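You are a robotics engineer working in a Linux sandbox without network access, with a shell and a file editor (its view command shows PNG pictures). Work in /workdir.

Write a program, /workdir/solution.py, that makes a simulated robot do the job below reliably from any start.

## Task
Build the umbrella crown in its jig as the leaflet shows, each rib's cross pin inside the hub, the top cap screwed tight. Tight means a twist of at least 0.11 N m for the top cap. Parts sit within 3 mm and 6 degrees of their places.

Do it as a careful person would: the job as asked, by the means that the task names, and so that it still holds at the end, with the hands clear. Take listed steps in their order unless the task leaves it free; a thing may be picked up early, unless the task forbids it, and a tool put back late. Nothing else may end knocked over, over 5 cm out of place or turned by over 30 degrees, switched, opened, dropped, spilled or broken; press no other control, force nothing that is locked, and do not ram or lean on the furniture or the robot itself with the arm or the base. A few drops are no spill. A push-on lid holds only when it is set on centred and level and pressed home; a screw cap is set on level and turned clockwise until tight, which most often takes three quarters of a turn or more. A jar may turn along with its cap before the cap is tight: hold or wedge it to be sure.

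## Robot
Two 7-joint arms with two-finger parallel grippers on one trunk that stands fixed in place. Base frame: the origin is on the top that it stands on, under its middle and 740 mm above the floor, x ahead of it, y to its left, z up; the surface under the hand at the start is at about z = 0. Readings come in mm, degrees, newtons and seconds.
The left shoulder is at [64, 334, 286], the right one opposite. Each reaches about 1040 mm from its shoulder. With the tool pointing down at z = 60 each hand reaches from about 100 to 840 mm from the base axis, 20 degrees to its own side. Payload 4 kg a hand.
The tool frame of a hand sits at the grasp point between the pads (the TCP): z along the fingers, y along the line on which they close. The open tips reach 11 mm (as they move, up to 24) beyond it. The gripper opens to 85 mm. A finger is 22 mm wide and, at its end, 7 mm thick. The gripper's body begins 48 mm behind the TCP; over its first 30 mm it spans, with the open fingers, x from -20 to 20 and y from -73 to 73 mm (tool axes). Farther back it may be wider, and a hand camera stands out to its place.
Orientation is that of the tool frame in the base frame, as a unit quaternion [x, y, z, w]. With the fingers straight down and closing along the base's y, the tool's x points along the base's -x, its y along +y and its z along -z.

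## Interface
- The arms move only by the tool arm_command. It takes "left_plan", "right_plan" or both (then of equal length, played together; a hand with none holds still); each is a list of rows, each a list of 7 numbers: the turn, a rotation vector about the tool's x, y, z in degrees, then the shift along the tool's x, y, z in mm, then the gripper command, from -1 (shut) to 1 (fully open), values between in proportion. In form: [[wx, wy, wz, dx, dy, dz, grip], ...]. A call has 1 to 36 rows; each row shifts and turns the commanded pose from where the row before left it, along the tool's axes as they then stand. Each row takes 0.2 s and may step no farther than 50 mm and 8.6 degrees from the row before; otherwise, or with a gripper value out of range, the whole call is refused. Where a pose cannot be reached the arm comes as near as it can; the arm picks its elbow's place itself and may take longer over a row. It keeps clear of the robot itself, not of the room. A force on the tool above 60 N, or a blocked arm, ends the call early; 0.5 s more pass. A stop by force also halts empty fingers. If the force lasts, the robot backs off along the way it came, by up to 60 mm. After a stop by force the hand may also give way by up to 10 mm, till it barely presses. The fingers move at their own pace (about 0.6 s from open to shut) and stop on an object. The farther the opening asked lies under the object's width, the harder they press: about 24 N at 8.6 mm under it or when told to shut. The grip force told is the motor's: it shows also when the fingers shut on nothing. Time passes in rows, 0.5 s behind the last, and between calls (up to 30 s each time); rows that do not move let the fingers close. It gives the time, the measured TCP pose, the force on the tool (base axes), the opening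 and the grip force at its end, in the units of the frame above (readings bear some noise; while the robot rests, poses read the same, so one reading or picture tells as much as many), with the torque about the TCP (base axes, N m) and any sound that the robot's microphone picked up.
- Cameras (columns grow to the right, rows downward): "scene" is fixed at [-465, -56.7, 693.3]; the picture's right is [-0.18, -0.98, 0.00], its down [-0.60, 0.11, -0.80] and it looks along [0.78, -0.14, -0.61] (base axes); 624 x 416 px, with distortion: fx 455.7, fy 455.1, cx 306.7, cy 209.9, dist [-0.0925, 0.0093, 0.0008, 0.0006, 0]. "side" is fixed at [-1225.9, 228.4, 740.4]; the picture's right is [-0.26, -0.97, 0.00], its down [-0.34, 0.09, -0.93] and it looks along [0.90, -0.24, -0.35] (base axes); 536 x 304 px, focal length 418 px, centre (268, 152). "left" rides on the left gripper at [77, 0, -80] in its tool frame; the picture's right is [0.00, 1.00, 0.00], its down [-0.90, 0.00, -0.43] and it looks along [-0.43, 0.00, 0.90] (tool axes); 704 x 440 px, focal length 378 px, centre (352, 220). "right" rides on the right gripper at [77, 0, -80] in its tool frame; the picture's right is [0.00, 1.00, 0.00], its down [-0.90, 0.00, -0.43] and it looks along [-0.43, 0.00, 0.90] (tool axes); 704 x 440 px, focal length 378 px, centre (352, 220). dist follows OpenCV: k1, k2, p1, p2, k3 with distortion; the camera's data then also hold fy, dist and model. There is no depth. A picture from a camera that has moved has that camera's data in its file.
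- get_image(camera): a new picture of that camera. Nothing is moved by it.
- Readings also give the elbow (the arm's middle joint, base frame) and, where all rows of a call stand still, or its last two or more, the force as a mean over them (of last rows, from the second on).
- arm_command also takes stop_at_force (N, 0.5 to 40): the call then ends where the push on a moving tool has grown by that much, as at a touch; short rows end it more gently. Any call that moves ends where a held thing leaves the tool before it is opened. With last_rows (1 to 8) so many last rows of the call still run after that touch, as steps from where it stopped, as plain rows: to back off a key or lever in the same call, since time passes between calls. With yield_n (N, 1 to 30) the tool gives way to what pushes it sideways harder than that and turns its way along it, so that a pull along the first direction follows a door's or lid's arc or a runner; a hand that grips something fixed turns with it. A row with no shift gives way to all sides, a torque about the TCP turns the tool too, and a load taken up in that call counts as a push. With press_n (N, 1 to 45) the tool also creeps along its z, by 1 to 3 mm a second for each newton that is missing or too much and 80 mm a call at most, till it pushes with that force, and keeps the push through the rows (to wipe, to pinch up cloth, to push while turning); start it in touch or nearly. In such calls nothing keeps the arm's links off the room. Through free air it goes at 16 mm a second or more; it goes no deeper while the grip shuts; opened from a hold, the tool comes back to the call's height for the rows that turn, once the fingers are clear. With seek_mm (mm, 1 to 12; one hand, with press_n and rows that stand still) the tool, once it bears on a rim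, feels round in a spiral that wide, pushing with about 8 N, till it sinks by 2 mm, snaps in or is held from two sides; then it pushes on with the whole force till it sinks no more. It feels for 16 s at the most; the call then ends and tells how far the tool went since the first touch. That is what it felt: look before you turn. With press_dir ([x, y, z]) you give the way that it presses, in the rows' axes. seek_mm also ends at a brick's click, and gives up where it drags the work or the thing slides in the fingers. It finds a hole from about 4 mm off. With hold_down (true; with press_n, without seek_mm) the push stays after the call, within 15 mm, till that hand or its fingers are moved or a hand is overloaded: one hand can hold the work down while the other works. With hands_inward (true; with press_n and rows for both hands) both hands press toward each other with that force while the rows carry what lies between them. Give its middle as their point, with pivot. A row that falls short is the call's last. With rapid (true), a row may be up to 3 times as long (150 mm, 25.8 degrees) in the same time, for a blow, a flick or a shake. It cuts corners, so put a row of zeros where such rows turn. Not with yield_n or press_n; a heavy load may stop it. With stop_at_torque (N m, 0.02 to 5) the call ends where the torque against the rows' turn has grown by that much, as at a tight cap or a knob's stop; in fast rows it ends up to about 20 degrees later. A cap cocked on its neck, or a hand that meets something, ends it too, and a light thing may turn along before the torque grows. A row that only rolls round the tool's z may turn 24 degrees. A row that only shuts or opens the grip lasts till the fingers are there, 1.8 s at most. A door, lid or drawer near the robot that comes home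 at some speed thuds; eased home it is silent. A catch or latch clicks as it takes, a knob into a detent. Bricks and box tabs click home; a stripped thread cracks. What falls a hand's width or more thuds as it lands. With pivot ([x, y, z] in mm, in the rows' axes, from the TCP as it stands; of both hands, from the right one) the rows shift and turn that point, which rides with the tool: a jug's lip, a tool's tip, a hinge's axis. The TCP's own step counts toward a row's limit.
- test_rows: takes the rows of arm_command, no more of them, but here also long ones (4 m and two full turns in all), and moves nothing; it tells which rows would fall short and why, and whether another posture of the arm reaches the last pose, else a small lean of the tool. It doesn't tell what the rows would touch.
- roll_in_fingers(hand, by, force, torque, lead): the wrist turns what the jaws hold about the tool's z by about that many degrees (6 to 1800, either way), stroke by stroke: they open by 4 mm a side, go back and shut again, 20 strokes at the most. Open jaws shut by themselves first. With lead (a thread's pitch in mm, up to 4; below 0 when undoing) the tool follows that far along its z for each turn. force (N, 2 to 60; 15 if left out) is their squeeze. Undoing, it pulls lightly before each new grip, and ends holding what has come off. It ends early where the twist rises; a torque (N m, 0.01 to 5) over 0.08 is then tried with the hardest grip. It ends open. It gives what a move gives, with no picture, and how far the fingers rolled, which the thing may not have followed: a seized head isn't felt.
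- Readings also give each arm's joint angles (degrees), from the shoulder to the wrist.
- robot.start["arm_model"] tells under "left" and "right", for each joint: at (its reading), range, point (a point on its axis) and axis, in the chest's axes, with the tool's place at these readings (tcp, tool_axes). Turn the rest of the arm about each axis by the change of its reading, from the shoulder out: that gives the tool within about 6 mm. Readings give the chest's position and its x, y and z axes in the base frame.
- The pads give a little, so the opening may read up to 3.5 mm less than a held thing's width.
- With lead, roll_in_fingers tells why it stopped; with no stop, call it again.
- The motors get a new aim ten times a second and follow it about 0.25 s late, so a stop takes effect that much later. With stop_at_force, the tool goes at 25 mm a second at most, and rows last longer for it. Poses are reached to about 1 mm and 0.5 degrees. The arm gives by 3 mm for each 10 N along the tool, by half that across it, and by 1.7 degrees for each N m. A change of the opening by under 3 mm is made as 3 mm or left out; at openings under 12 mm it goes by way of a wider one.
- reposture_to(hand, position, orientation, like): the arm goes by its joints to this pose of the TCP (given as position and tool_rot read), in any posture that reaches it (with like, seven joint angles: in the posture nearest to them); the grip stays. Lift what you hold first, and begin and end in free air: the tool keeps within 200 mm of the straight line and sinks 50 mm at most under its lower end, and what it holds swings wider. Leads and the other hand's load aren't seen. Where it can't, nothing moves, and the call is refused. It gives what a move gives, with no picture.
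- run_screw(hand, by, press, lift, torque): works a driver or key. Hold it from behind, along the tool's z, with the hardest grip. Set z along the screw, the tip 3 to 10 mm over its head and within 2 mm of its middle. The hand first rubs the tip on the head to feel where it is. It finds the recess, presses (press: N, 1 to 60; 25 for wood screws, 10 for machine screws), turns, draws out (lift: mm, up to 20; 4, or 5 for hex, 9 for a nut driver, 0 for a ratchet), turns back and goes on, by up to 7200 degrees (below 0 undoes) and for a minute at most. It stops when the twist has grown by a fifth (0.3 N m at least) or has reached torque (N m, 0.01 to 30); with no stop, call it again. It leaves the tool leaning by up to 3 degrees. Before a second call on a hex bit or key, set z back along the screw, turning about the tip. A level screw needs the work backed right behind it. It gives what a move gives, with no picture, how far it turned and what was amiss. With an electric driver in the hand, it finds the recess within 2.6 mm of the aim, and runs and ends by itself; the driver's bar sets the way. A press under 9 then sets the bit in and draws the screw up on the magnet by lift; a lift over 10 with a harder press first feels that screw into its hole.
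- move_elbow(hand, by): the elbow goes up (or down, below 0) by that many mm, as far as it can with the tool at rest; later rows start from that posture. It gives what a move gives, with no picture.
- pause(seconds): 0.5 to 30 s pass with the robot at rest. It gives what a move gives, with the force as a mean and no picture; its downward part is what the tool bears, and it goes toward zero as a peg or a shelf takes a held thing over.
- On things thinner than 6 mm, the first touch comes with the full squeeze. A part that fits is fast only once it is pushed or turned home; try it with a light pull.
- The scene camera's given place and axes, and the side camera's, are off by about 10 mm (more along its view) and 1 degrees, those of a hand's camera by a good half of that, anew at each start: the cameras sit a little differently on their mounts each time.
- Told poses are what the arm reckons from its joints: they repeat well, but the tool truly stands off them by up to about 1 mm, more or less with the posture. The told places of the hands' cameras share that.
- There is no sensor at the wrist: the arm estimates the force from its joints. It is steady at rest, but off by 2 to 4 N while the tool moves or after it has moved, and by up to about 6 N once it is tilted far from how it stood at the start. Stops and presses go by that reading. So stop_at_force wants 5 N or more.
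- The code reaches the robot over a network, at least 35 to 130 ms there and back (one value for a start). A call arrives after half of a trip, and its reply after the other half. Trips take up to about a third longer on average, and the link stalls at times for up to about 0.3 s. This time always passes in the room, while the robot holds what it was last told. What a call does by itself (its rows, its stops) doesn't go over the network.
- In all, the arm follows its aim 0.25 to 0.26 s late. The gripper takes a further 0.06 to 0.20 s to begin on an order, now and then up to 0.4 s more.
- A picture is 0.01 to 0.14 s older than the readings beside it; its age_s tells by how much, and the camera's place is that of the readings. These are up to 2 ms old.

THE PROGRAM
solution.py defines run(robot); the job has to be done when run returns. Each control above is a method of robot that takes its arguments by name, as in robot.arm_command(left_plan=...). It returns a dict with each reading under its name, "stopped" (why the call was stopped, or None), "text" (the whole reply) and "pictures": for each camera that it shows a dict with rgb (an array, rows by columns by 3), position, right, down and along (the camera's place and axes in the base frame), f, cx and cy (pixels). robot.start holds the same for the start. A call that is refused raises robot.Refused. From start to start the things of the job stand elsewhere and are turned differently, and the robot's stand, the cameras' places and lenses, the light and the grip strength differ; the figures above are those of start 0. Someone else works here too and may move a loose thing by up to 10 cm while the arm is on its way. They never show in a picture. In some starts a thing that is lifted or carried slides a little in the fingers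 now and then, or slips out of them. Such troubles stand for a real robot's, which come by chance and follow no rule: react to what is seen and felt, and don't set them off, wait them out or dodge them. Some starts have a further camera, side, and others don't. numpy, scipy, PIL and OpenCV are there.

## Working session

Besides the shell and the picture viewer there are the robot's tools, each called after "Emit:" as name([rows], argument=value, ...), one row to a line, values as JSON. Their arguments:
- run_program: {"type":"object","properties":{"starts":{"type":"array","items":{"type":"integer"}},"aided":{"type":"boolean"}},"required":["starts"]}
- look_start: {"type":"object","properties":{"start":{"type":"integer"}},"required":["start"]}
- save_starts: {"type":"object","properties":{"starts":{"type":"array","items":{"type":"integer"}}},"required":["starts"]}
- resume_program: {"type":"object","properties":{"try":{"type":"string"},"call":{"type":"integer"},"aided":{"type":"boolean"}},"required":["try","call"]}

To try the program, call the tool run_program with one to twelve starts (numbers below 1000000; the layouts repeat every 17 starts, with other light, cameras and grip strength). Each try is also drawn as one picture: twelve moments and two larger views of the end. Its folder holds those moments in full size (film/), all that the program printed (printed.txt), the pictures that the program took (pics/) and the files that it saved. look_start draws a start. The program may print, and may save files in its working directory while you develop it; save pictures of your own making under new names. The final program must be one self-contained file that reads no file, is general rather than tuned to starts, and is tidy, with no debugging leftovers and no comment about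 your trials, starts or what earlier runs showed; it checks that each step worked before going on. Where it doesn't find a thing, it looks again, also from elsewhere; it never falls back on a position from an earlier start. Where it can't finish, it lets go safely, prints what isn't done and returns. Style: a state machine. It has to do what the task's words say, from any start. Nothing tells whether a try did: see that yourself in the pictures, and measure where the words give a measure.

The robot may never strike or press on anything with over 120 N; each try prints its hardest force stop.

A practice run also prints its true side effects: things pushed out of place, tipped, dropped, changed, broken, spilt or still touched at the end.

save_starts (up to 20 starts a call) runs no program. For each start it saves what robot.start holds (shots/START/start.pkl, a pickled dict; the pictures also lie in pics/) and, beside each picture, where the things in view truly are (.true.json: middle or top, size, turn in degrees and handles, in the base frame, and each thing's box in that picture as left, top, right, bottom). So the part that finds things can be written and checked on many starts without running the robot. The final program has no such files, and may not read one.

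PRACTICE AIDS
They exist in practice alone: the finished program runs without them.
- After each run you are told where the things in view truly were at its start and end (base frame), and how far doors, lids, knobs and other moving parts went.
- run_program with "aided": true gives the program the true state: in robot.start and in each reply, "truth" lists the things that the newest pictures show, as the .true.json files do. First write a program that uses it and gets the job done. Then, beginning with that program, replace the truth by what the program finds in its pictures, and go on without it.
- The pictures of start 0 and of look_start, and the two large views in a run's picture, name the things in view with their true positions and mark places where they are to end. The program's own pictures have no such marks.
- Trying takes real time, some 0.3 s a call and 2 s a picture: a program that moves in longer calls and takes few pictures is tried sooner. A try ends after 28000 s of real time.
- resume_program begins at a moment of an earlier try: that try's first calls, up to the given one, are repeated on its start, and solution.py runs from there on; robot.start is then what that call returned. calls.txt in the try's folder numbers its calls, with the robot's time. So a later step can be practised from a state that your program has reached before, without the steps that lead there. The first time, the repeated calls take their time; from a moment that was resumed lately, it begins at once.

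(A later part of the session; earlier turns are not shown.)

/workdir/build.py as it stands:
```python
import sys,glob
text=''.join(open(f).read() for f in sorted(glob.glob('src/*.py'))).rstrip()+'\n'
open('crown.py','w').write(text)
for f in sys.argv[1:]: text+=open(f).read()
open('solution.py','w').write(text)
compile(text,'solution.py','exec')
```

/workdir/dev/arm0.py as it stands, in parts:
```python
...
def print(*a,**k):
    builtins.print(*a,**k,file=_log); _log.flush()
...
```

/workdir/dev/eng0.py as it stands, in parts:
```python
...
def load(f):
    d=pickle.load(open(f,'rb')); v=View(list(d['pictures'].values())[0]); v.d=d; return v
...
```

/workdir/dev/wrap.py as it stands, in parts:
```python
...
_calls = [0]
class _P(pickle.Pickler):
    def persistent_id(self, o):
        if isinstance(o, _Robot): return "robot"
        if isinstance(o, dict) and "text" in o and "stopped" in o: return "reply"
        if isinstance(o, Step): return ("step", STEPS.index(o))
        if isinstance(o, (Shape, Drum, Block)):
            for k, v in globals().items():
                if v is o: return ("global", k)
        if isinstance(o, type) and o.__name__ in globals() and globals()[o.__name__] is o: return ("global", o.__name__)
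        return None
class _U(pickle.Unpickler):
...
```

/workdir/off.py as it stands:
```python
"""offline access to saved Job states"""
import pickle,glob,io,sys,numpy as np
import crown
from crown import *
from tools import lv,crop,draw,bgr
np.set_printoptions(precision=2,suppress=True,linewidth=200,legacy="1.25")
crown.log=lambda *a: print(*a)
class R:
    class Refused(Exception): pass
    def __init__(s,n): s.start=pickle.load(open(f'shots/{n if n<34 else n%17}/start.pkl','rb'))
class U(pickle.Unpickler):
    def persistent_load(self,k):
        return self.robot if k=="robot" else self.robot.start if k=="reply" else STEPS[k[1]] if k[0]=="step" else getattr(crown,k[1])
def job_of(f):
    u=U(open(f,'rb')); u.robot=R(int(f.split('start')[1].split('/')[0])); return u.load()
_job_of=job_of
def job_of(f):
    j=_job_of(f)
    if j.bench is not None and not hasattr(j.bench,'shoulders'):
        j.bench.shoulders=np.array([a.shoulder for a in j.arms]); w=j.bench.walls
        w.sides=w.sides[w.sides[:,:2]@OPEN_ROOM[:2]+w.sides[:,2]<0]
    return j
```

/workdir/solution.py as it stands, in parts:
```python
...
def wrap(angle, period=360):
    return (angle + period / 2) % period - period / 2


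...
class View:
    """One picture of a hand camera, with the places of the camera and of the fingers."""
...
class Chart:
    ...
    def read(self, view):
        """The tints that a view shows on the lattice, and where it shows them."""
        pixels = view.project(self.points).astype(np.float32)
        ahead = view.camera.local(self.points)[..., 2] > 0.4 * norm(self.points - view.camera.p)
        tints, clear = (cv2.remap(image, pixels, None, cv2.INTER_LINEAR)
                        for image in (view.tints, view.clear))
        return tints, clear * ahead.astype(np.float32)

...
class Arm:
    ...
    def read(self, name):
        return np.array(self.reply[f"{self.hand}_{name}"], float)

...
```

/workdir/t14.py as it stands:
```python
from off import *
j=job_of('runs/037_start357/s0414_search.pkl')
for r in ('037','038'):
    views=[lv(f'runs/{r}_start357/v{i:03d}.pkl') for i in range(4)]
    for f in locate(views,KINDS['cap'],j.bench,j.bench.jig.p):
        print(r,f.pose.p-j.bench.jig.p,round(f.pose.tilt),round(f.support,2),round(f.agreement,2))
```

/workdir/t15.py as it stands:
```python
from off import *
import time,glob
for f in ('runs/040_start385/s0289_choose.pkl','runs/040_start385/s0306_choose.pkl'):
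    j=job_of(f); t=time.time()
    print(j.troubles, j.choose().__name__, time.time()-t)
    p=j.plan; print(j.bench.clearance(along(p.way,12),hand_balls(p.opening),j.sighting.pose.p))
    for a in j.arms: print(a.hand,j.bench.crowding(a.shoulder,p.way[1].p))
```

```bash
cd /workdir && grep -E "ROLL|TRUTH|STRAIGHT|PROBE|NEXT|Trace|Error" runs/042_start382/log.txt | cut -c1-220 | tail -18
```

```text
ROLL 200.0 False 1300.0 [279.6 154.8 144.4] 41.1
ROLL 170.0 True 1470.0 [279.6 155.1 145.2] 41.6
ROLL 18.0 True 1488.0 [279.8 154.8 145.3] 41.6
NEXT straighten
TRUTH tight left [('shaft', -97.0), ('hub', -155.0), ('rib', 31.0), ('rib', 90.0), ('rib', 150.0), ('rib', -149.0), ('rib', -29.0), ('rib', -89.0), ('cap', 129.0)]
TRUTH tight scene [('shaft', -97.0), ('hub', -155.0), ('rib', 31.0), ('rib', 90.0), ('rib', 150.0), ('rib', -149.0), ('rib', -29.0), ('rib', -89.0), ('cap', 129.0)]
STRAIGHT 27.5 [ 0.45 -0.14  0.08] [-1.2 -1.   0.4]
TRUTH straight left [('shaft', -93.0), ('hub', -150.0), ('rib', 30.0), ('rib', 90.0), ('rib', 150.0), ('rib', -150.0), ('rib', -30.0), ('rib', -90.0), ('cap', 133.0)]
TRUTH straight scene [('shaft', -93.0), ('hub', -150.0), ('rib', 30.0), ('rib', 90.0), ('rib', 150.0), ('rib', -150.0), ('rib', -30.0), ('rib', -90.0), ('cap', 133.0)]
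PROBE 0.11 (2.0, True)
TRUTH probe left [('shaft', -97.0), ('hub', -155.0), ('rib', 31.0), ('rib', 91.0), ('rib', 151.0), ('rib', -149.0), ('rib', -29.0), ('rib', -89.0), ('cap', 128.0)]
TRUTH probe scene [('shaft', -97.0), ('hub', -155.0), ('rib', 31.0), ('rib', 91.0), ('rib', 151.0), ('rib', -149.0), ('rib', -29.0), ('rib', -89.0), ('cap', 128.0)]
PROBE 0.15 (2.0, True)
TRUTH probe left [('shaft', -97.0), ('hub', -155.0), ('rib', 31.0), ('rib', 90.0), ('rib', 151.0), ('rib', -149.0), ('rib', -29.0), ('rib', -89.0), ('cap', 127.0)]
TRUTH probe scene [('shaft', -97.0), ('hub', -155.0), ('rib', 31.0), ('rib', 90.0), ('rib', 151.0), ('rib', -149.0), ('rib', -29.0), ('rib', -89.0), ('cap', 127.0)]
PROBE 0.22 (17.0, True)
TRUTH probe left [('shaft', -97.0), ('hub', -155.0), ('rib', 31.0), ('rib', 90.0), ('rib', 151.0), ('rib', -149.0), ('rib', -29.0), ('rib', -89.0), ('cap', 124.0)]
TRUTH probe scene [('shaft', -97.0), ('hub', -155.0), ('rib', 31.0), ('rib', 90.0), ('rib', 151.0), ('rib', -149.0), ('rib', -29.0), ('rib', -89.0), ('cap', 124.0)]
```

```bash
cd /workdir && python3 build.py dev/wrap.py && (OMP_NUM_THREADS=1 nohup python3 cover.py 0,1,2,3,4,5,6,7,8,9,10,11,12,13,14,15,16 2 7 > /tmp/cover7.txt 2>&1 &) ; sleep 20; cat /tmp/cover7.txt
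```

```text
(no output)
```

Emit:
run_program(starts=[386,387,388,389,390,391,392,393,394,395,402,419])

```text
start 386: the program ran to its end; ended at 1405 s after 540 calls; force stops 0; side effects: none; picture: runs/043_start386/film.png
truly, at the start (base frame, mm): umbrella shaft middle [359.0, 249.0, 65.0], turned -111.0 degrees; black runner middle [293.0, 235.0, 16.0], turned 69.0 degrees; buffer spring middle [260.0, 304.0, 10.0], turned -104.0 degrees; slotted hub middle [235.0, 1.0, 10.0], turned 34.0 degrees; brass lock plate middle [438.0, 238.0, 5.0], turned -68.0 degrees; red washer middle [88.0, 87.0, 3.0], turned 7.0 degrees; umbrella rib middle [280.0, -87.0, 15.0], turned -19.0 degrees; umbrella rib middle [270.0, -115.0, 15.0], turned -21.0 degrees; umbrella rib middle [260.0, -143.0, 15.0], turned -20.0 degrees; umbrella rib middle [250.0, -171.0, 15.0], turned -18.0 degrees; umbrella rib middle [239.0, -199.0, 15.0], turned -20.0 degrees; umbrella rib middle [229.0, -228.0, 15.0], turned -21.0 degrees; top cap middle [324.0, 423.0, 9.0], turned 124.0 degrees; rib rest middle [251.0, -156.0, 6.0], turned -110.0 degrees; crown leaflet middle [604.0, 133.0, 133.0], turned -85.0 degrees; shaft stand middle [359.0, 249.0, 13.0], turned -111.0 degrees
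truly, at the end (base frame, mm): umbrella shaft middle [330.0, 105.0, 71.0], turned -94.0 degrees; black runner middle [330.0, 105.0, 50.0], turned -149.0 degrees; buffer spring middle [330.0, 105.0, 76.0], turned -104.0 degrees; slotted hub middle [330.0, 105.0, 98.0], turned 29.0 degrees; brass lock plate middle [330.0, 105.0, 113.0], turned -69.0 degrees; red washer middle [330.0, 105.0, 121.0], turned -9.0 degrees; umbrella rib middle [385.0, 136.0, 106.0], turned 30.0 degrees; umbrella rib middle [330.0, 168.0, 106.0], turned 90.0 degrees; umbrella rib middle [276.0, 137.0, 106.0], turned 150.0 degrees; umbrella rib middle [385.0, 73.0, 106.0], turned -30.0 degrees; umbrella rib middle [275.0, 74.0, 106.0], turned -150.0 degrees; umbrella rib middle [330.0, 42.0, 106.0], turned -90.0 degrees; top cap middle [330.0, 105.0, 132.0], turned 57.0 degrees; shaft stand middle [359.0, 249.0, 13.0], turned -111.0 degrees; crown leaflet middle [604.0, 133.0, 133.0], turned -85.0 degrees; rib rest middle [251.0, -156.0, 6.0], turned -110.0 degrees
truly, parts that move: white tip turns from 0 (shut) to 90 (open) degrees: -5 at the start, -5 to -5 on the way, -5 at the end
The crown is built.

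start 387: the program ran to its end; ended at 831 s after 381 calls; force stops 0; side effects: none; picture: runs/043_start387/film.png
truly, at the start (base frame, mm): umbrella shaft middle [302.0, 254.0, 65.0], turned -112.0 degrees; black runner middle [407.0, 219.0, 16.0], turned -124.0 degrees; buffer spring middle [127.0, 420.0, 10.0], turned -116.0 degrees; slotted hub middle [283.0, 448.0, 10.0], turned -131.0 degrees; brass lock plate middle [175.0, 170.0, 5.0], turned -82.0 degrees; red washer middle [258.0, 342.0, 3.0], turned 120.0 degrees; umbrella rib middle [260.0, -67.0, 15.0], turned 10.0 degrees; umbrella rib middle [265.0, -97.0, 15.0], turned 8.0 degrees; umbrella rib middle [270.0, -126.0, 15.0], turned 9.0 degrees; umbrella rib middle [275.0, -156.0, 15.0], turned 11.0 degrees; umbrella rib middle [280.0, -186.0, 15.0], turned 9.0 degrees; umbrella rib middle [284.0, -215.0, 15.0], turned 8.0 degrees; top cap middle [408.0, 276.0, 9.0], turned -17.0 degrees; crown leaflet middle [577.0, 97.0, 133.0], turned -96.0 degrees; white tip middle [510.0, 760.0, 15.0], turned to -5.0 degrees (shut 0.0, open 90.0); rib rest middle [269.0, -142.0, 6.0], turned -81.0 degrees
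truly, at the end (base frame, mm): umbrella shaft middle [330.0, 105.0, 71.0], turned -92.0 degrees; black runner middle [330.0, 105.0, 50.0], turned -123.0 degrees; buffer spring middle [330.0, 105.0, 76.0], turned 143.0 degrees; slotted hub middle [330.0, 105.0, 98.0], turned -150.0 degrees; brass lock plate middle [330.0, 105.0, 113.0], turned -82.0 degrees; red washer middle [330.0, 105.0, 121.0], turned 118.0 degrees; umbrella rib middle [385.0, 136.0, 106.0], turned 30.0 degrees; umbrella rib middle [330.0, 42.0, 106.0], turned -90.0 degrees; umbrella rib middle [275.0, 74.0, 106.0], turned -150.0 degrees; umbrella rib middle [385.0, 73.0, 106.0], turned -30.0 degrees; umbrella rib middle [330.0, 168.0, 106.0], turned 90.0 degrees; umbrella rib middle [275.0, 137.0, 106.0], turned 150.0 degrees; top cap middle [330.0, 105.0, 132.0], turned -53.0 degrees; shaft stand middle [302.0, 254.0, 13.0], turned -112.0 degrees; crown leaflet middle [577.0, 97.0, 133.0], turned -96.0 degrees; rib rest middle [269.0, -142.0, 6.0], turned -81.0 degrees
truly, parts that move: white tip turns from 0 (shut) to 90 (open) degrees: -5 at the start, -5 to -5 on the way, -5 at the end
The crown is built.

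start 388: the program ran to its end; ended at 1494 s after 582 calls; force stops 0; side effects: none; picture: runs/043_start388/film.png
truly, at the start (base frame, mm): umbrella shaft middle [421.0, 341.0, 65.0], turned -109.0 degrees; black runner middle [451.0, 215.0, 16.0], turned 173.0 degrees; buffer spring middle [384.0, 409.0, 10.0], turned 21.0 degrees; slotted hub middle [209.0, 141.0, 10.0], turned 156.0 degrees; brass lock plate middle [141.0, 535.0, 5.0], turned -73.0 degrees; red washer middle [321.0, 293.0, 3.0], turned 53.0 degrees; umbrella rib middle [153.0, -9.0, 15.0], turned 34.0 degrees; umbrella rib middle [170.0, -34.0, 15.0], turned 32.0 degrees; umbrella rib middle [186.0, -59.0, 15.0], turned 33.0 degrees; umbrella rib middle [202.0, -85.0, 15.0], turned 34.0 degrees; umbrella rib middle [218.0, -110.0, 15.0], turned 33.0 degrees; umbrella rib middle [235.0, -135.0, 15.0], turned 32.0 degrees; top cap middle [276.0, 341.0, 9.0], turned -80.0 degrees; shaft stand middle [421.0, 341.0, 13.0], turned -109.0 degrees; rib rest middle [191.0, -74.0, 6.0], turned -57.0 degrees
truly, at the end (base frame, mm): umbrella shaft middle [330.0, 155.0, 71.0], turned -90.0 degrees; black runner middle [330.0, 155.0, 50.0], turned 173.0 degrees; buffer spring middle [330.0, 155.0, 76.0], turned 6.0 degrees; slotted hub middle [330.0, 155.0, 98.0], turned 150.0 degrees; brass lock plate middle [330.0, 155.0, 113.0], turned -152.0 degrees; red washer middle [330.0, 155.0, 120.0], turned 69.0 degrees; umbrella rib middle [385.0, 187.0, 106.0], turned 30.0 degrees; umbrella rib middle [330.0, 218.0, 106.0], turned 90.0 degrees; umbrella rib middle [276.0, 187.0, 106.0], turned 150.0 degrees; umbrella rib middle [275.0, 123.0, 106.0], turned -150.0 degrees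; umbrella rib middle [330.0, 91.0, 106.0], turned -90.0 degrees; umbrella rib middle [386.0, 123.0, 106.0], turned -30.0 degrees; top cap middle [276.0, 341.0, 9.0], turned -80.0 degrees; rib rest middle [191.0, -74.0, 6.0], turned -57.0 degrees
truly, parts that move: white tip turns from 0 (shut) to 90 (open) degrees: -5 at the start, -5 to -5 on the way, -5 at the end; white tip turns from 0 (shut) to 90 (open) degrees: -5 at the start, -5 to -5 on the way, -5 at the end; white tip turns from 0 (shut) to 90 (open) degrees: 8 at the start, 8 to 8 on the way, 8 at the end
No cap is found that a hand can grip.
Not done: cap

start 389: the program ran to its end; ended at 868 s after 411 calls; force stops 0; side effects: none; picture: runs/043_start389/film.png
truly, at the start (base frame, mm): umbrella shaft middle [297.0, 319.0, 65.0], turned -100.0 degrees; black runner middle [326.0, 398.0, 16.0], turned 63.0 degrees; buffer spring middle [421.0, 389.0, 10.0], turned 96.0 degrees; slotted hub middle [459.0, 5.0, 10.0], turned -145.0 degrees; brass lock plate middle [219.0, 529.0, 5.0], turned 121.0 degrees; red washer middle [268.0, 391.0, 3.0], turned -58.0 degrees; umbrella rib middle [222.0, 29.0, 15.0], turned -10.0 degrees; umbrella rib middle [216.0, -1.0, 15.0], turned -12.0 degrees; umbrella rib middle [210.0, -30.0, 15.0], turned -11.0 degrees; umbrella rib middle [204.0, -59.0, 15.0], turned -10.0 degrees; umbrella rib middle [198.0, -89.0, 15.0], turned -11.0 degrees; umbrella rib middle [192.0, -118.0, 15.0], turned -12.0 degrees; top cap middle [542.0, 420.0, 9.0], turned 119.0 degrees; shaft stand middle [297.0, 319.0, 13.0], turned -100.0 degrees; crown leaflet middle [617.0, 74.0, 133.0], turned -91.0 degrees; rib rest middle [203.0, -44.0, 6.0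], turned -101.0 degrees
truly, at the end (base frame, mm): umbrella shaft middle [330.0, 155.0, 71.0], turned -93.0 degrees; black runner middle [330.0, 155.0, 50.0], turned 50.0 degrees; slotted hub middle [330.0, 155.0, 98.0], turned -150.0 degrees; brass lock plate middle [330.0, 155.0, 113.0], turned 51.0 degrees; red washer middle [330.0, 155.0, 121.0], turned -89.0 degrees; umbrella rib middle [330.0, 218.0, 106.0], turned 90.0 degrees; umbrella rib middle [276.0, 187.0, 106.0], turned 150.0 degrees; umbrella rib middle [275.0, 124.0, 106.0], turned -150.0 degrees; umbrella rib middle [385.0, 186.0, 106.0], turned 30.0 degrees; umbrella rib middle [385.0, 123.0, 106.0], turned -30.0 degrees; umbrella rib middle [330.0, 92.0, 106.0], turned -90.0 degrees; top cap middle [330.0, 155.0, 132.0], turned 48.0 degrees; shaft stand middle [297.0, 319.0, 13.0], turned -100.0 degrees; crown leaflet middle [617.0, 74.0, 133.0], turned -91.0 degrees; rib rest middle [204.0, -44.0, 6.0], turned -102.0 degrees
The crown is built.

start 390: the program ran to its end; ended at 878 s after 422 calls; force stops 0; side effects: none; picture: runs/043_start390/film.png
truly, at the start (base frame, mm): umbrella shaft middle [303.0, 396.0, 65.0], turned -69.0 degrees; black runner middle [380.0, 422.0, 16.0], turned -151.0 degrees; buffer spring middle [435.0, 219.0, 10.0], turned -160.0 degrees; slotted hub middle [55.0, 207.0, 10.0], turned -8.0 degrees; brass lock plate middle [337.0, 323.0, 5.0], turned 104.0 degrees; red washer middle [233.0, 423.0, 3.0], turned 51.0 degrees; umbrella rib middle [325.0, -29.0, 15.0], turned -33.0 degrees; umbrella rib middle [308.0, -53.0, 15.0], turned -35.0 degrees; umbrella rib middle [291.0, -78.0, 15.0], turned -34.0 degrees; umbrella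 rib middle [274.0, -103.0, 15.0], turned -33.0 degrees; umbrella rib middle [257.0, -128.0, 15.0], turned -34.0 degrees; umbrella rib middle [240.0, -153.0, 15.0], turned -35.0 degrees; top cap middle [197.0, 482.0, 9.0], turned -40.0 degrees; shaft stand middle [303.0, 396.0, 13.0], turned -69.0 degrees; crown leaflet middle [605.0, 158.0, 133.0], turned -86.0 degrees; rib rest middle [279.0, -89.0, 6.0], turned -124.0 degrees
truly, at the end (base frame, mm): umbrella shaft middle [330.0, 155.0, 71.0], turned -93.0 degrees; black runner middle [330.0, 155.0, 50.0], turned -167.0 degrees; slotted hub middle [330.0, 155.0, 98.0], turned 30.0 degrees; brass lock plate middle [331.0, 155.0, 113.0], turned 100.0 degrees; red washer middle [331.0, 155.0, 121.0], turned 20.0 degrees; umbrella rib middle [385.0, 123.0, 106.0], turned -30.0 degrees; umbrella rib middle [385.0, 186.0, 106.0], turned 30.0 degrees; umbrella rib middle [330.0, 218.0, 106.0], turned 90.0 degrees; umbrella rib middle [330.0, 92.0, 106.0], turned -90.0 degrees; umbrella rib middle [276.0, 187.0, 106.0], turned 150.0 degrees; umbrella rib middle [275.0, 124.0, 106.0], turned -150.0 degrees; top cap middle [330.0, 155.0, 132.0], turned -135.0 degrees; crown leaflet middle [605.0, 158.0, 133.0], turned -86.0 degrees; shaft stand middle [303.0, 396.0, 13.0], turned -69.0 degrees; rib rest middle [279.0, -89.0, 6.0], turned -124.0 degrees
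The crown is built.

start 391: the program ran to its end; ended at 1186 s after 459 calls; force stops 0; side effects: none; picture: runs/043_start391/film.png
truly, at the start (base frame, mm): umbrella shaft middle [264.0, 81.0, 65.0], turned -23.0 degrees; black runner middle [6.0, -86.0, 16.0], turned -57.0 degrees; buffer spring middle [51.0, -170.0, 10.0], turned 46.0 degrees; slotted hub middle [198.0, -73.0, 10.0], turned -38.0 degrees; brass lock plate middle [218.0, 195.0, 5.0], turned 147.0 degrees; red washer middle [137.0, -112.0, 3.0], turned -130.0 degrees; umbrella rib middle [340.0, -332.0, 15.0], turned 53.0 degrees; umbrella rib middle [364.0, -350.0, 15.0], turned 51.0 degrees; umbrella rib middle [387.0, -369.0, 15.0], turned 52.0 degrees; umbrella rib middle [411.0, -387.0, 15.0], turned 54.0 degrees; umbrella rib middle [435.0, -406.0, 15.0], turned 52.0 degrees; umbrella rib middle [458.0, -424.0, 15.0], turned 51.0 degrees; top cap middle [171.0, -5.0, 9.0], turned 116.0 degrees; rib rest middle [397.0, -381.0, 6.0], turned -38.0 degrees; crown leaflet middle [564.0, -73.0, 133.0], turned -49.0 degrees; shaft stand middle [264.0, 81.0, 13.0], turned -23.0 degrees
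truly, at the end (base frame, mm): umbrella shaft middle [336.0, -152.0, 71.0], turned -47.0 degrees; black runner middle [336.0, -152.0, 50.0], turned -104.0 degrees; buffer spring middle [336.0, -152.0, 76.0], turned -10.0 degrees; slotted hub middle [336.0, -152.0, 98.0], turned -43.0 degrees; brass lock plate middle [336.0, -151.0, 113.0], turned -7.0 degrees; umbrella rib middle [380.0, -197.0, 106.0], turned -46.0 degrees; umbrella rib middle [275.0, -168.0, 106.0], turned -165.0 degrees; umbrella rib middle [319.0, -213.0, 106.0], turned -106.0 degrees; umbrella rib middle [397.0, -136.0, 106.0], turned 14.0 degrees; umbrella rib middle [291.0, -107.0, 106.0], turned 135.0 degrees; umbrella rib middle [352.0, -91.0, 106.0], turned 75.0 degrees; top cap middle [336.0, -152.0, 132.0], turned 74.0 degrees; crown leaflet middle [564.0, -73.0, 133.0], turned -49.0 degrees; rib rest middle [397.0, -381.0, 6.0], turned -38.0 degrees; shaft stand middle [264.0, 81.0, 13.0], turned -23.0 degrees
truly, parts that move: white tip turns from 0 (shut) to 90 (open) degrees: 8 at the start, 8 to 8 on the way, 8 at the end
The crown is built.

start 392: the program ran to its end; ended at 865 s after 406 calls; force stops 0; side effects: none; picture: runs/043_start392/film.png
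truly, at the start (base frame, mm): umbrella shaft middle [238.0, 250.0, 65.0], turned -67.0 degrees; black runner middle [148.0, 498.0, 16.0], turned -35.0 degrees; buffer spring middle [302.0, 296.0, 10.0], turned 147.0 degrees; slotted hub middle [114.0, 7.0, 10.0], turned -20.0 degrees; brass lock plate middle [138.0, 114.0, 5.0], turned 10.0 degrees; red washer middle [383.0, 244.0, 3.0], turned 36.0 degrees; umbrella rib middle [287.0, -65.0, 15.0], turned -36.0 degrees; umbrella rib middle [269.0, -89.0, 15.0], turned -38.0 degrees; umbrella rib middle [252.0, -113.0, 15.0], turned -37.0 degrees; umbrella rib middle [234.0, -137.0, 15.0], turned -35.0 degrees; umbrella rib middle [216.0, -161.0, 15.0], turned -37.0 degrees; umbrella rib middle [198.0, -185.0, 15.0], turned -38.0 degrees; top cap middle [390.0, 404.0, 9.0], turned 112.0 degrees; crown leaflet middle [549.0, 91.0, 133.0], turned -89.0 degrees; rib rest middle [240.0, -123.0, 6.0], turned -127.0 degrees; white tip middle [460.0, 760.0, 15.0], turned to -5.0 degrees (shut 0.0, open 90.0)
truly, at the end (base frame, mm): umbrella shaft middle [280.0, 105.0, 71.0], turned -92.0 degrees; black runner middle [280.0, 105.0, 50.0], turned -127.0 degrees; slotted hub middle [280.0, 105.0, 98.0], turned -29.0 degrees; brass lock plate middle [281.0, 105.0, 113.0], turned 11.0 degrees; umbrella rib middle [225.0, 137.0, 106.0], turned 150.0 degrees; umbrella rib middle [335.0, 73.0, 106.0], turned -30.0 degrees; umbrella rib middle [280.0, 42.0, 106.0], turned -91.0 degrees; umbrella rib middle [280.0, 169.0, 106.0], turned 90.0 degrees; umbrella rib middle [335.0, 137.0, 106.0], turned 30.0 degrees; umbrella rib middle [225.0, 73.0, 106.0], turned -150.0 degrees; top cap middle [280.0, 105.0, 132.0], turned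 46.0 degrees; shaft stand middle [238.0, 250.0, 13.0], turned -67.0 degrees; crown leaflet middle [549.0, 91.0, 133.0], turned -89.0 degrees; rib rest middle [240.0, -123.0, 6.0], turned -127.0 degrees
truly, parts that move: white tip turns from 0 (shut) to 90 (open) degrees: -5 at the start, -5 to -5 on the way, -5 at the end
The crown is built.

start 393: the program ran to its end; ended at 839 s after 350 calls; force stops 0; side effects: none; picture: runs/043_start393/film.png
truly, at the start (base frame, mm): umbrella shaft middle [172.0, 19.0, 65.0], turned -48.0 degrees; black runner middle [255.0, 33.0, 16.0], turned -57.0 degrees; slotted hub middle [190.0, -227.0, 10.0], turned 43.0 degrees; brass lock plate middle [197.0, 206.0, 5.0], turned 134.0 degrees; red washer middle [301.0, 135.0, 3.0], turned 75.0 degrees; umbrella rib middle [409.0, -336.0, 15.0], turned 27.0 degrees; umbrella rib middle [422.0, -363.0, 15.0], turned 25.0 degrees; umbrella rib middle [436.0, -389.0, 15.0], turned 26.0 degrees; umbrella rib middle [449.0, -416.0, 15.0], turned 28.0 degrees; umbrella rib middle [462.0, -443.0, 15.0], turned 26.0 degrees; umbrella rib middle [476.0, -470.0, 15.0], turned 25.0 degrees; top cap middle [61.0, -163.0, 9.0], turned -43.0 degrees; rib rest middle [439.0, -405.0, 6.0], turned -64.0 degrees; crown leaflet middle [602.0, -37.0, 133.0], turned -44.0 degrees
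truly, at the end (base frame, mm): umbrella shaft middle [336.0, -152.0, 71.0], turned -48.0 degrees; black runner middle [336.0, -152.0, 50.0], turned -60.0 degrees; buffer spring middle [336.0, -152.0, 76.0], turned -109.0 degrees; slotted hub middle [336.0, -152.0, 98.0], turned 16.0 degrees; brass lock plate middle [336.0, -152.0, 113.0], turned 46.0 degrees; red washer middle [336.0, -152.0, 121.0], turned -17.0 degrees; umbrella rib middle [380.0, -197.0, 106.0], turned -45.0 degrees; umbrella rib middle [397.0, -136.0, 106.0], turned 15.0 degrees; umbrella rib middle [319.0, -213.0, 106.0], turned -105.0 degrees; umbrella rib middle [353.0, -92.0, 106.0], turned 75.0 degrees; umbrella rib middle [275.0, -168.0, 106.0], turned -165.0 degrees; umbrella rib middle [292.0, -107.0, 106.0], turned 135.0 degrees; top cap middle [336.0, -152.0, 132.0], turned -68.0 degrees; crown leaflet middle [602.0, -37.0, 133.0], turned -44.0 degrees; shaft stand middle [172.0, 19.0, 13.0], turned -48.0 degrees; rib rest middle [439.0, -405.0, 6.0], turned -64.0 degrees
The crown is built.

start 394: the program ran to its end; ended at 907 s after 271 calls; force stops 0; side effects: none; picture: runs/043_start394/film.png
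truly, at the start (base frame, mm): umbrella shaft middle [173.0, 291.0, 65.0], turned -71.0 degrees; black runner middle [177.0, 487.0, 16.0], turned -39.0 degrees; buffer spring middle [369.0, 201.0, 10.0], turned 93.0 degrees; slotted hub middle [140.0, 45.0, 10.0], turned 180.0 degrees; brass lock plate middle [266.0, 314.0, 5.0], turned 125.0 degrees; red washer middle [374.0, 414.0, 3.0], turned 37.0 degrees; umbrella rib middle [382.0, -49.0, 15.0], turned -37.0 degrees; umbrella rib middle [364.0, -73.0, 15.0], turned -39.0 degrees; umbrella rib middle [346.0, -97.0, 15.0], turned -38.0 degrees; umbrella rib middle [327.0, -120.0, 15.0], turned -36.0 degrees; umbrella rib middle [309.0, -144.0, 15.0], turned -38.0 degrees; umbrella rib middle [291.0, -168.0, 15.0], turned -39.0 degrees; top cap middle [368.0, 32.0, 9.0], turned 37.0 degrees; crown leaflet middle [523.0, 239.0, 133.0], turned -91.0 degrees; rib rest middle [334.0, -106.0, 6.0], turned -128.0 degrees; shaft stand middle [173.0, 291.0, 13.0], turned -71.0 degrees
truly, at the end (base frame, mm): umbrella shaft middle [230.0, 155.0, 71.0], turned -90.0 degrees; black runner middle [230.0, 155.0, 50.0], turned -97.0 degrees; buffer spring middle [369.0, 201.0, 10.0], turned 93.0 degrees; slotted hub middle [140.0, 45.0, 10.0], turned 180.0 degrees; brass lock plate middle [266.0, 314.0, 5.0], turned 125.0 degrees; red washer middle [374.0, 414.0, 3.0], turned 37.0 degrees; umbrella rib middle [382.0, -49.0, 15.0], turned -37.0 degrees; umbrella rib middle [364.0, -73.0, 15.0], turned -39.0 degrees; umbrella rib middle [346.0, -97.0, 15.0], turned -38.0 degrees; umbrella rib middle [327.0, -120.0, 15.0], turned -36.0 degrees; umbrella rib middle [309.0, -144.0, 15.0], turned -38.0 degrees; umbrella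 rib middle [291.0, -168.0, 15.0], turned -39.0 degrees; top cap middle [368.0, 32.0, 9.0], turned 37.0 degrees; rib rest middle [334.0, -106.0, 6.0], turned -128.0 degrees
truly, parts that move: white tip turns from 0 (shut) to 90 (open) degrees: -5 at the start, -5 to -5 on the way, -5 at the end; white tip turns from 0 (shut) to 90 (open) degrees: -5 at the start, -5 to -5 on the way, -5 at the end; white tip turns from 0 (shut) to 90 (open) degrees: 8 at the start, 8 to 8 on the way, 8 at the end
No spring is found that a hand can grip.
Not done: spring, hub, rib, rib, rib, rib, rib, rib, plate, washer, cap

start 395: the program ran to its end; ended at 956 s after 424 calls; force stops 0; side effects: none; picture: runs/043_start395/film.png
truly, at the start (base frame, mm): umbrella shaft middle [281.0, 287.0, 65.0], turned -86.0 degrees; black runner middle [339.0, 516.0, 16.0], turned -177.0 degrees; buffer spring middle [357.0, 300.0, 10.0], turned 93.0 degrees; slotted hub middle [178.0, 180.0, 10.0], turned 55.0 degrees; brass lock plate middle [415.0, 264.0, 5.0], turned -26.0 degrees; red washer middle [143.0, 504.0, 3.0], turned 95.0 degrees; umbrella rib middle [308.0, -115.0, 15.0], turned -26.0 degrees; umbrella rib middle [294.0, -142.0, 15.0], turned -28.0 degrees; umbrella rib middle [281.0, -168.0, 15.0], turned -27.0 degrees; umbrella rib middle [267.0, -195.0, 15.0], turned -26.0 degrees; umbrella rib middle [253.0, -221.0, 15.0], turned -27.0 degrees; umbrella rib middle [239.0, -248.0, 15.0], turned -28.0 degrees; top cap middle [289.0, 395.0, 9.0], turned -153.0 degrees; crown leaflet middle [567.0, 28.0, 133.0], turned -88.0 degrees; shaft stand middle [281.0, 287.0, 13.0], turned -86.0 degrees; rib rest middle [271.0, -180.0, 6.0], turned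 -117.0 degrees
truly, at the end (base frame, mm): umbrella shaft middle [330.0, 105.0, 71.0], turned -94.0 degrees; black runner middle [330.0, 105.0, 50.0], turned 140.0 degrees; buffer spring middle [330.0, 105.0, 76.0], turned 77.0 degrees; slotted hub middle [330.0, 105.0, 98.0], turned 29.0 degrees; brass lock plate middle [330.0, 105.0, 113.0], turned -25.0 degrees; umbrella rib middle [275.0, 74.0, 106.0], turned -150.0 degrees; umbrella rib middle [330.0, 42.0, 106.0], turned -90.0 degrees; umbrella rib middle [330.0, 168.0, 106.0], turned 90.0 degrees; umbrella rib middle [385.0, 136.0, 106.0], turned 30.0 degrees; umbrella rib middle [384.0, 73.0, 106.0], turned -30.0 degrees; umbrella rib middle [276.0, 137.0, 106.0], turned 150.0 degrees; top cap middle [330.0, 105.0, 132.0], turned 126.0 degrees; crown leaflet middle [567.0, 28.0, 133.0], turned -88.0 degrees; shaft stand middle [281.0, 287.0, 13.0], turned -86.0 degrees; rib rest middle [270.0, -180.0, 6.0], turned -117.0 degrees
The crown is built.

start 402: the program ran to its end; ended at 807 s after 387 calls; force stops 0; side effects: none; picture: runs/043_start402/film.png
truly, at the start (base frame, mm): umbrella shaft middle [284.0, 324.0, 65.0], turned -111.0 degrees; black runner middle [180.0, 267.0, 16.0], turned -141.0 degrees; buffer spring middle [162.0, 462.0, 10.0], turned -23.0 degrees; slotted hub middle [238.0, 18.0, 10.0], turned 33.0 degrees; brass lock plate middle [347.0, 251.0, 5.0], turned -30.0 degrees; red washer middle [112.0, 202.0, 3.0], turned -53.0 degrees; umbrella rib middle [207.0, -66.0, 15.0], turned -26.0 degrees; umbrella rib middle [193.0, -93.0, 15.0], turned -28.0 degrees; umbrella rib middle [180.0, -119.0, 15.0], turned -27.0 degrees; umbrella rib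 middle [166.0, -146.0, 15.0], turned -25.0 degrees; umbrella rib middle [153.0, -173.0, 15.0], turned -27.0 degrees; umbrella rib middle [139.0, -200.0, 15.0], turned -28.0 degrees; top cap middle [370.0, 472.0, 9.0], turned 161.0 degrees; crown leaflet middle [520.0, 128.0, 133.0], turned -91.0 degrees; shaft stand middle [284.0, 324.0, 13.0], turned -111.0 degrees; white tip middle [411.0, 809.0, 15.0], turned to -5.0 degrees (shut 0.0, open 90.0)
truly, at the end (base frame, mm): umbrella shaft middle [230.0, 155.0, 71.0], turned -93.0 degrees; black runner middle [230.0, 155.0, 50.0], turned -83.0 degrees; buffer spring middle [230.0, 155.0, 76.0], turned -112.0 degrees; slotted hub middle [230.0, 155.0, 98.0], turned 30.0 degrees; brass lock plate middle [230.0, 155.0, 113.0], turned -26.0 degrees; umbrella rib middle [285.0, 186.0, 106.0], turned 30.0 degrees; umbrella rib middle [285.0, 123.0, 106.0], turned -30.0 degrees; umbrella rib middle [230.0, 218.0, 106.0], turned 90.0 degrees; umbrella rib middle [175.0, 187.0, 106.0], turned 150.0 degrees; umbrella rib middle [230.0, 92.0, 106.0], turned -90.0 degrees; umbrella rib middle [175.0, 124.0, 106.0], turned -150.0 degrees; top cap middle [230.0, 155.0, 132.0], turned 95.0 degrees; shaft stand middle [284.0, 324.0, 13.0], turned -111.0 degrees; crown leaflet middle [520.0, 128.0, 133.0], turned -91.0 degrees; rib rest middle [170.0, -131.0, 6.0], turned -117.0 degrees
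truly, parts that move: white tip turns from 0 (shut) to 90 (open) degrees: -5 at the start, -5 to -5 on the way, -5 at the end
The crown is built.

start 419: the program ran to its end; ended at 981 s after 454 calls; force stops 0; side effects: none; picture: runs/043_start419/film.png
truly, at the start (base frame, mm): umbrella shaft middle [284.0, 324.0, 65.0], turned -111.0 degrees; black runner middle [180.0, 267.0, 16.0], turned -141.0 degrees; buffer spring middle [162.0, 462.0, 10.0], turned -23.0 degrees; slotted hub middle [238.0, 18.0, 10.0], turned 33.0 degrees; brass lock plate middle [347.0, 251.0, 5.0], turned -30.0 degrees; red washer middle [112.0, 202.0, 3.0], turned -53.0 degrees; umbrella rib middle [207.0, -66.0, 15.0], turned -26.0 degrees; umbrella rib middle [193.0, -93.0, 15.0], turned -28.0 degrees; umbrella rib middle [180.0, -119.0, 15.0], turned -27.0 degrees; umbrella rib middle [166.0, -146.0, 15.0], turned -25.0 degrees; umbrella rib middle [153.0, -173.0, 15.0], turned -27.0 degrees; umbrella rib middle [139.0, -200.0, 15.0], turned -28.0 degrees; top cap middle [370.0, 472.0, 9.0], turned 161.0 degrees; crown leaflet middle [520.0, 128.0, 133.0], turned -91.0 degrees; shaft stand middle [284.0, 324.0, 13.0], turned -111.0 degrees; rib rest middle [170.0, -131.0, 6.0], turned -117.0 degrees
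truly, at the end (base frame, mm): umbrella shaft middle [230.0, 155.0, 71.0], turned -89.0 degrees; black runner middle [230.0, 155.0, 50.0], turned -82.0 degrees; buffer spring middle [230.0, 155.0, 76.0], turned -112.0 degrees; slotted hub middle [230.0, 155.0, 98.0], turned 34.0 degrees; brass lock plate middle [230.0, 155.0, 113.0], turned -19.0 degrees; red washer middle [229.0, 155.0, 121.0], turned -74.0 degrees; umbrella rib middle [284.0, 187.0, 106.0], turned 29.0 degrees; umbrella rib middle [230.0, 92.0, 106.0], turned -91.0 degrees; umbrella rib middle [174.0, 123.0, 106.0], turned -151.0 degrees; umbrella rib middle [229.0, 219.0, 106.0], turned 89.0 degrees; umbrella rib middle [284.0, 124.0, 106.0], turned -31.0 degrees; umbrella rib middle [174.0, 187.0, 106.0], turned 149.0 degrees; top cap middle [229.0, 155.0, 132.0], turned 98.0 degrees; shaft stand middle [284.0, 324.0, 13.0], turned -111.0 degrees; crown leaflet middle [520.0, 128.0, 133.0], turned -91.0 degrees; rib rest middle [170.0, -131.0, 6.0], turned -117.0 degrees
truly, parts that move: white tip turns from 0 (shut) to 90 (open) degrees: -5 at the start, -5 to -5 on the way, -5 at the end
The crown is built.
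```

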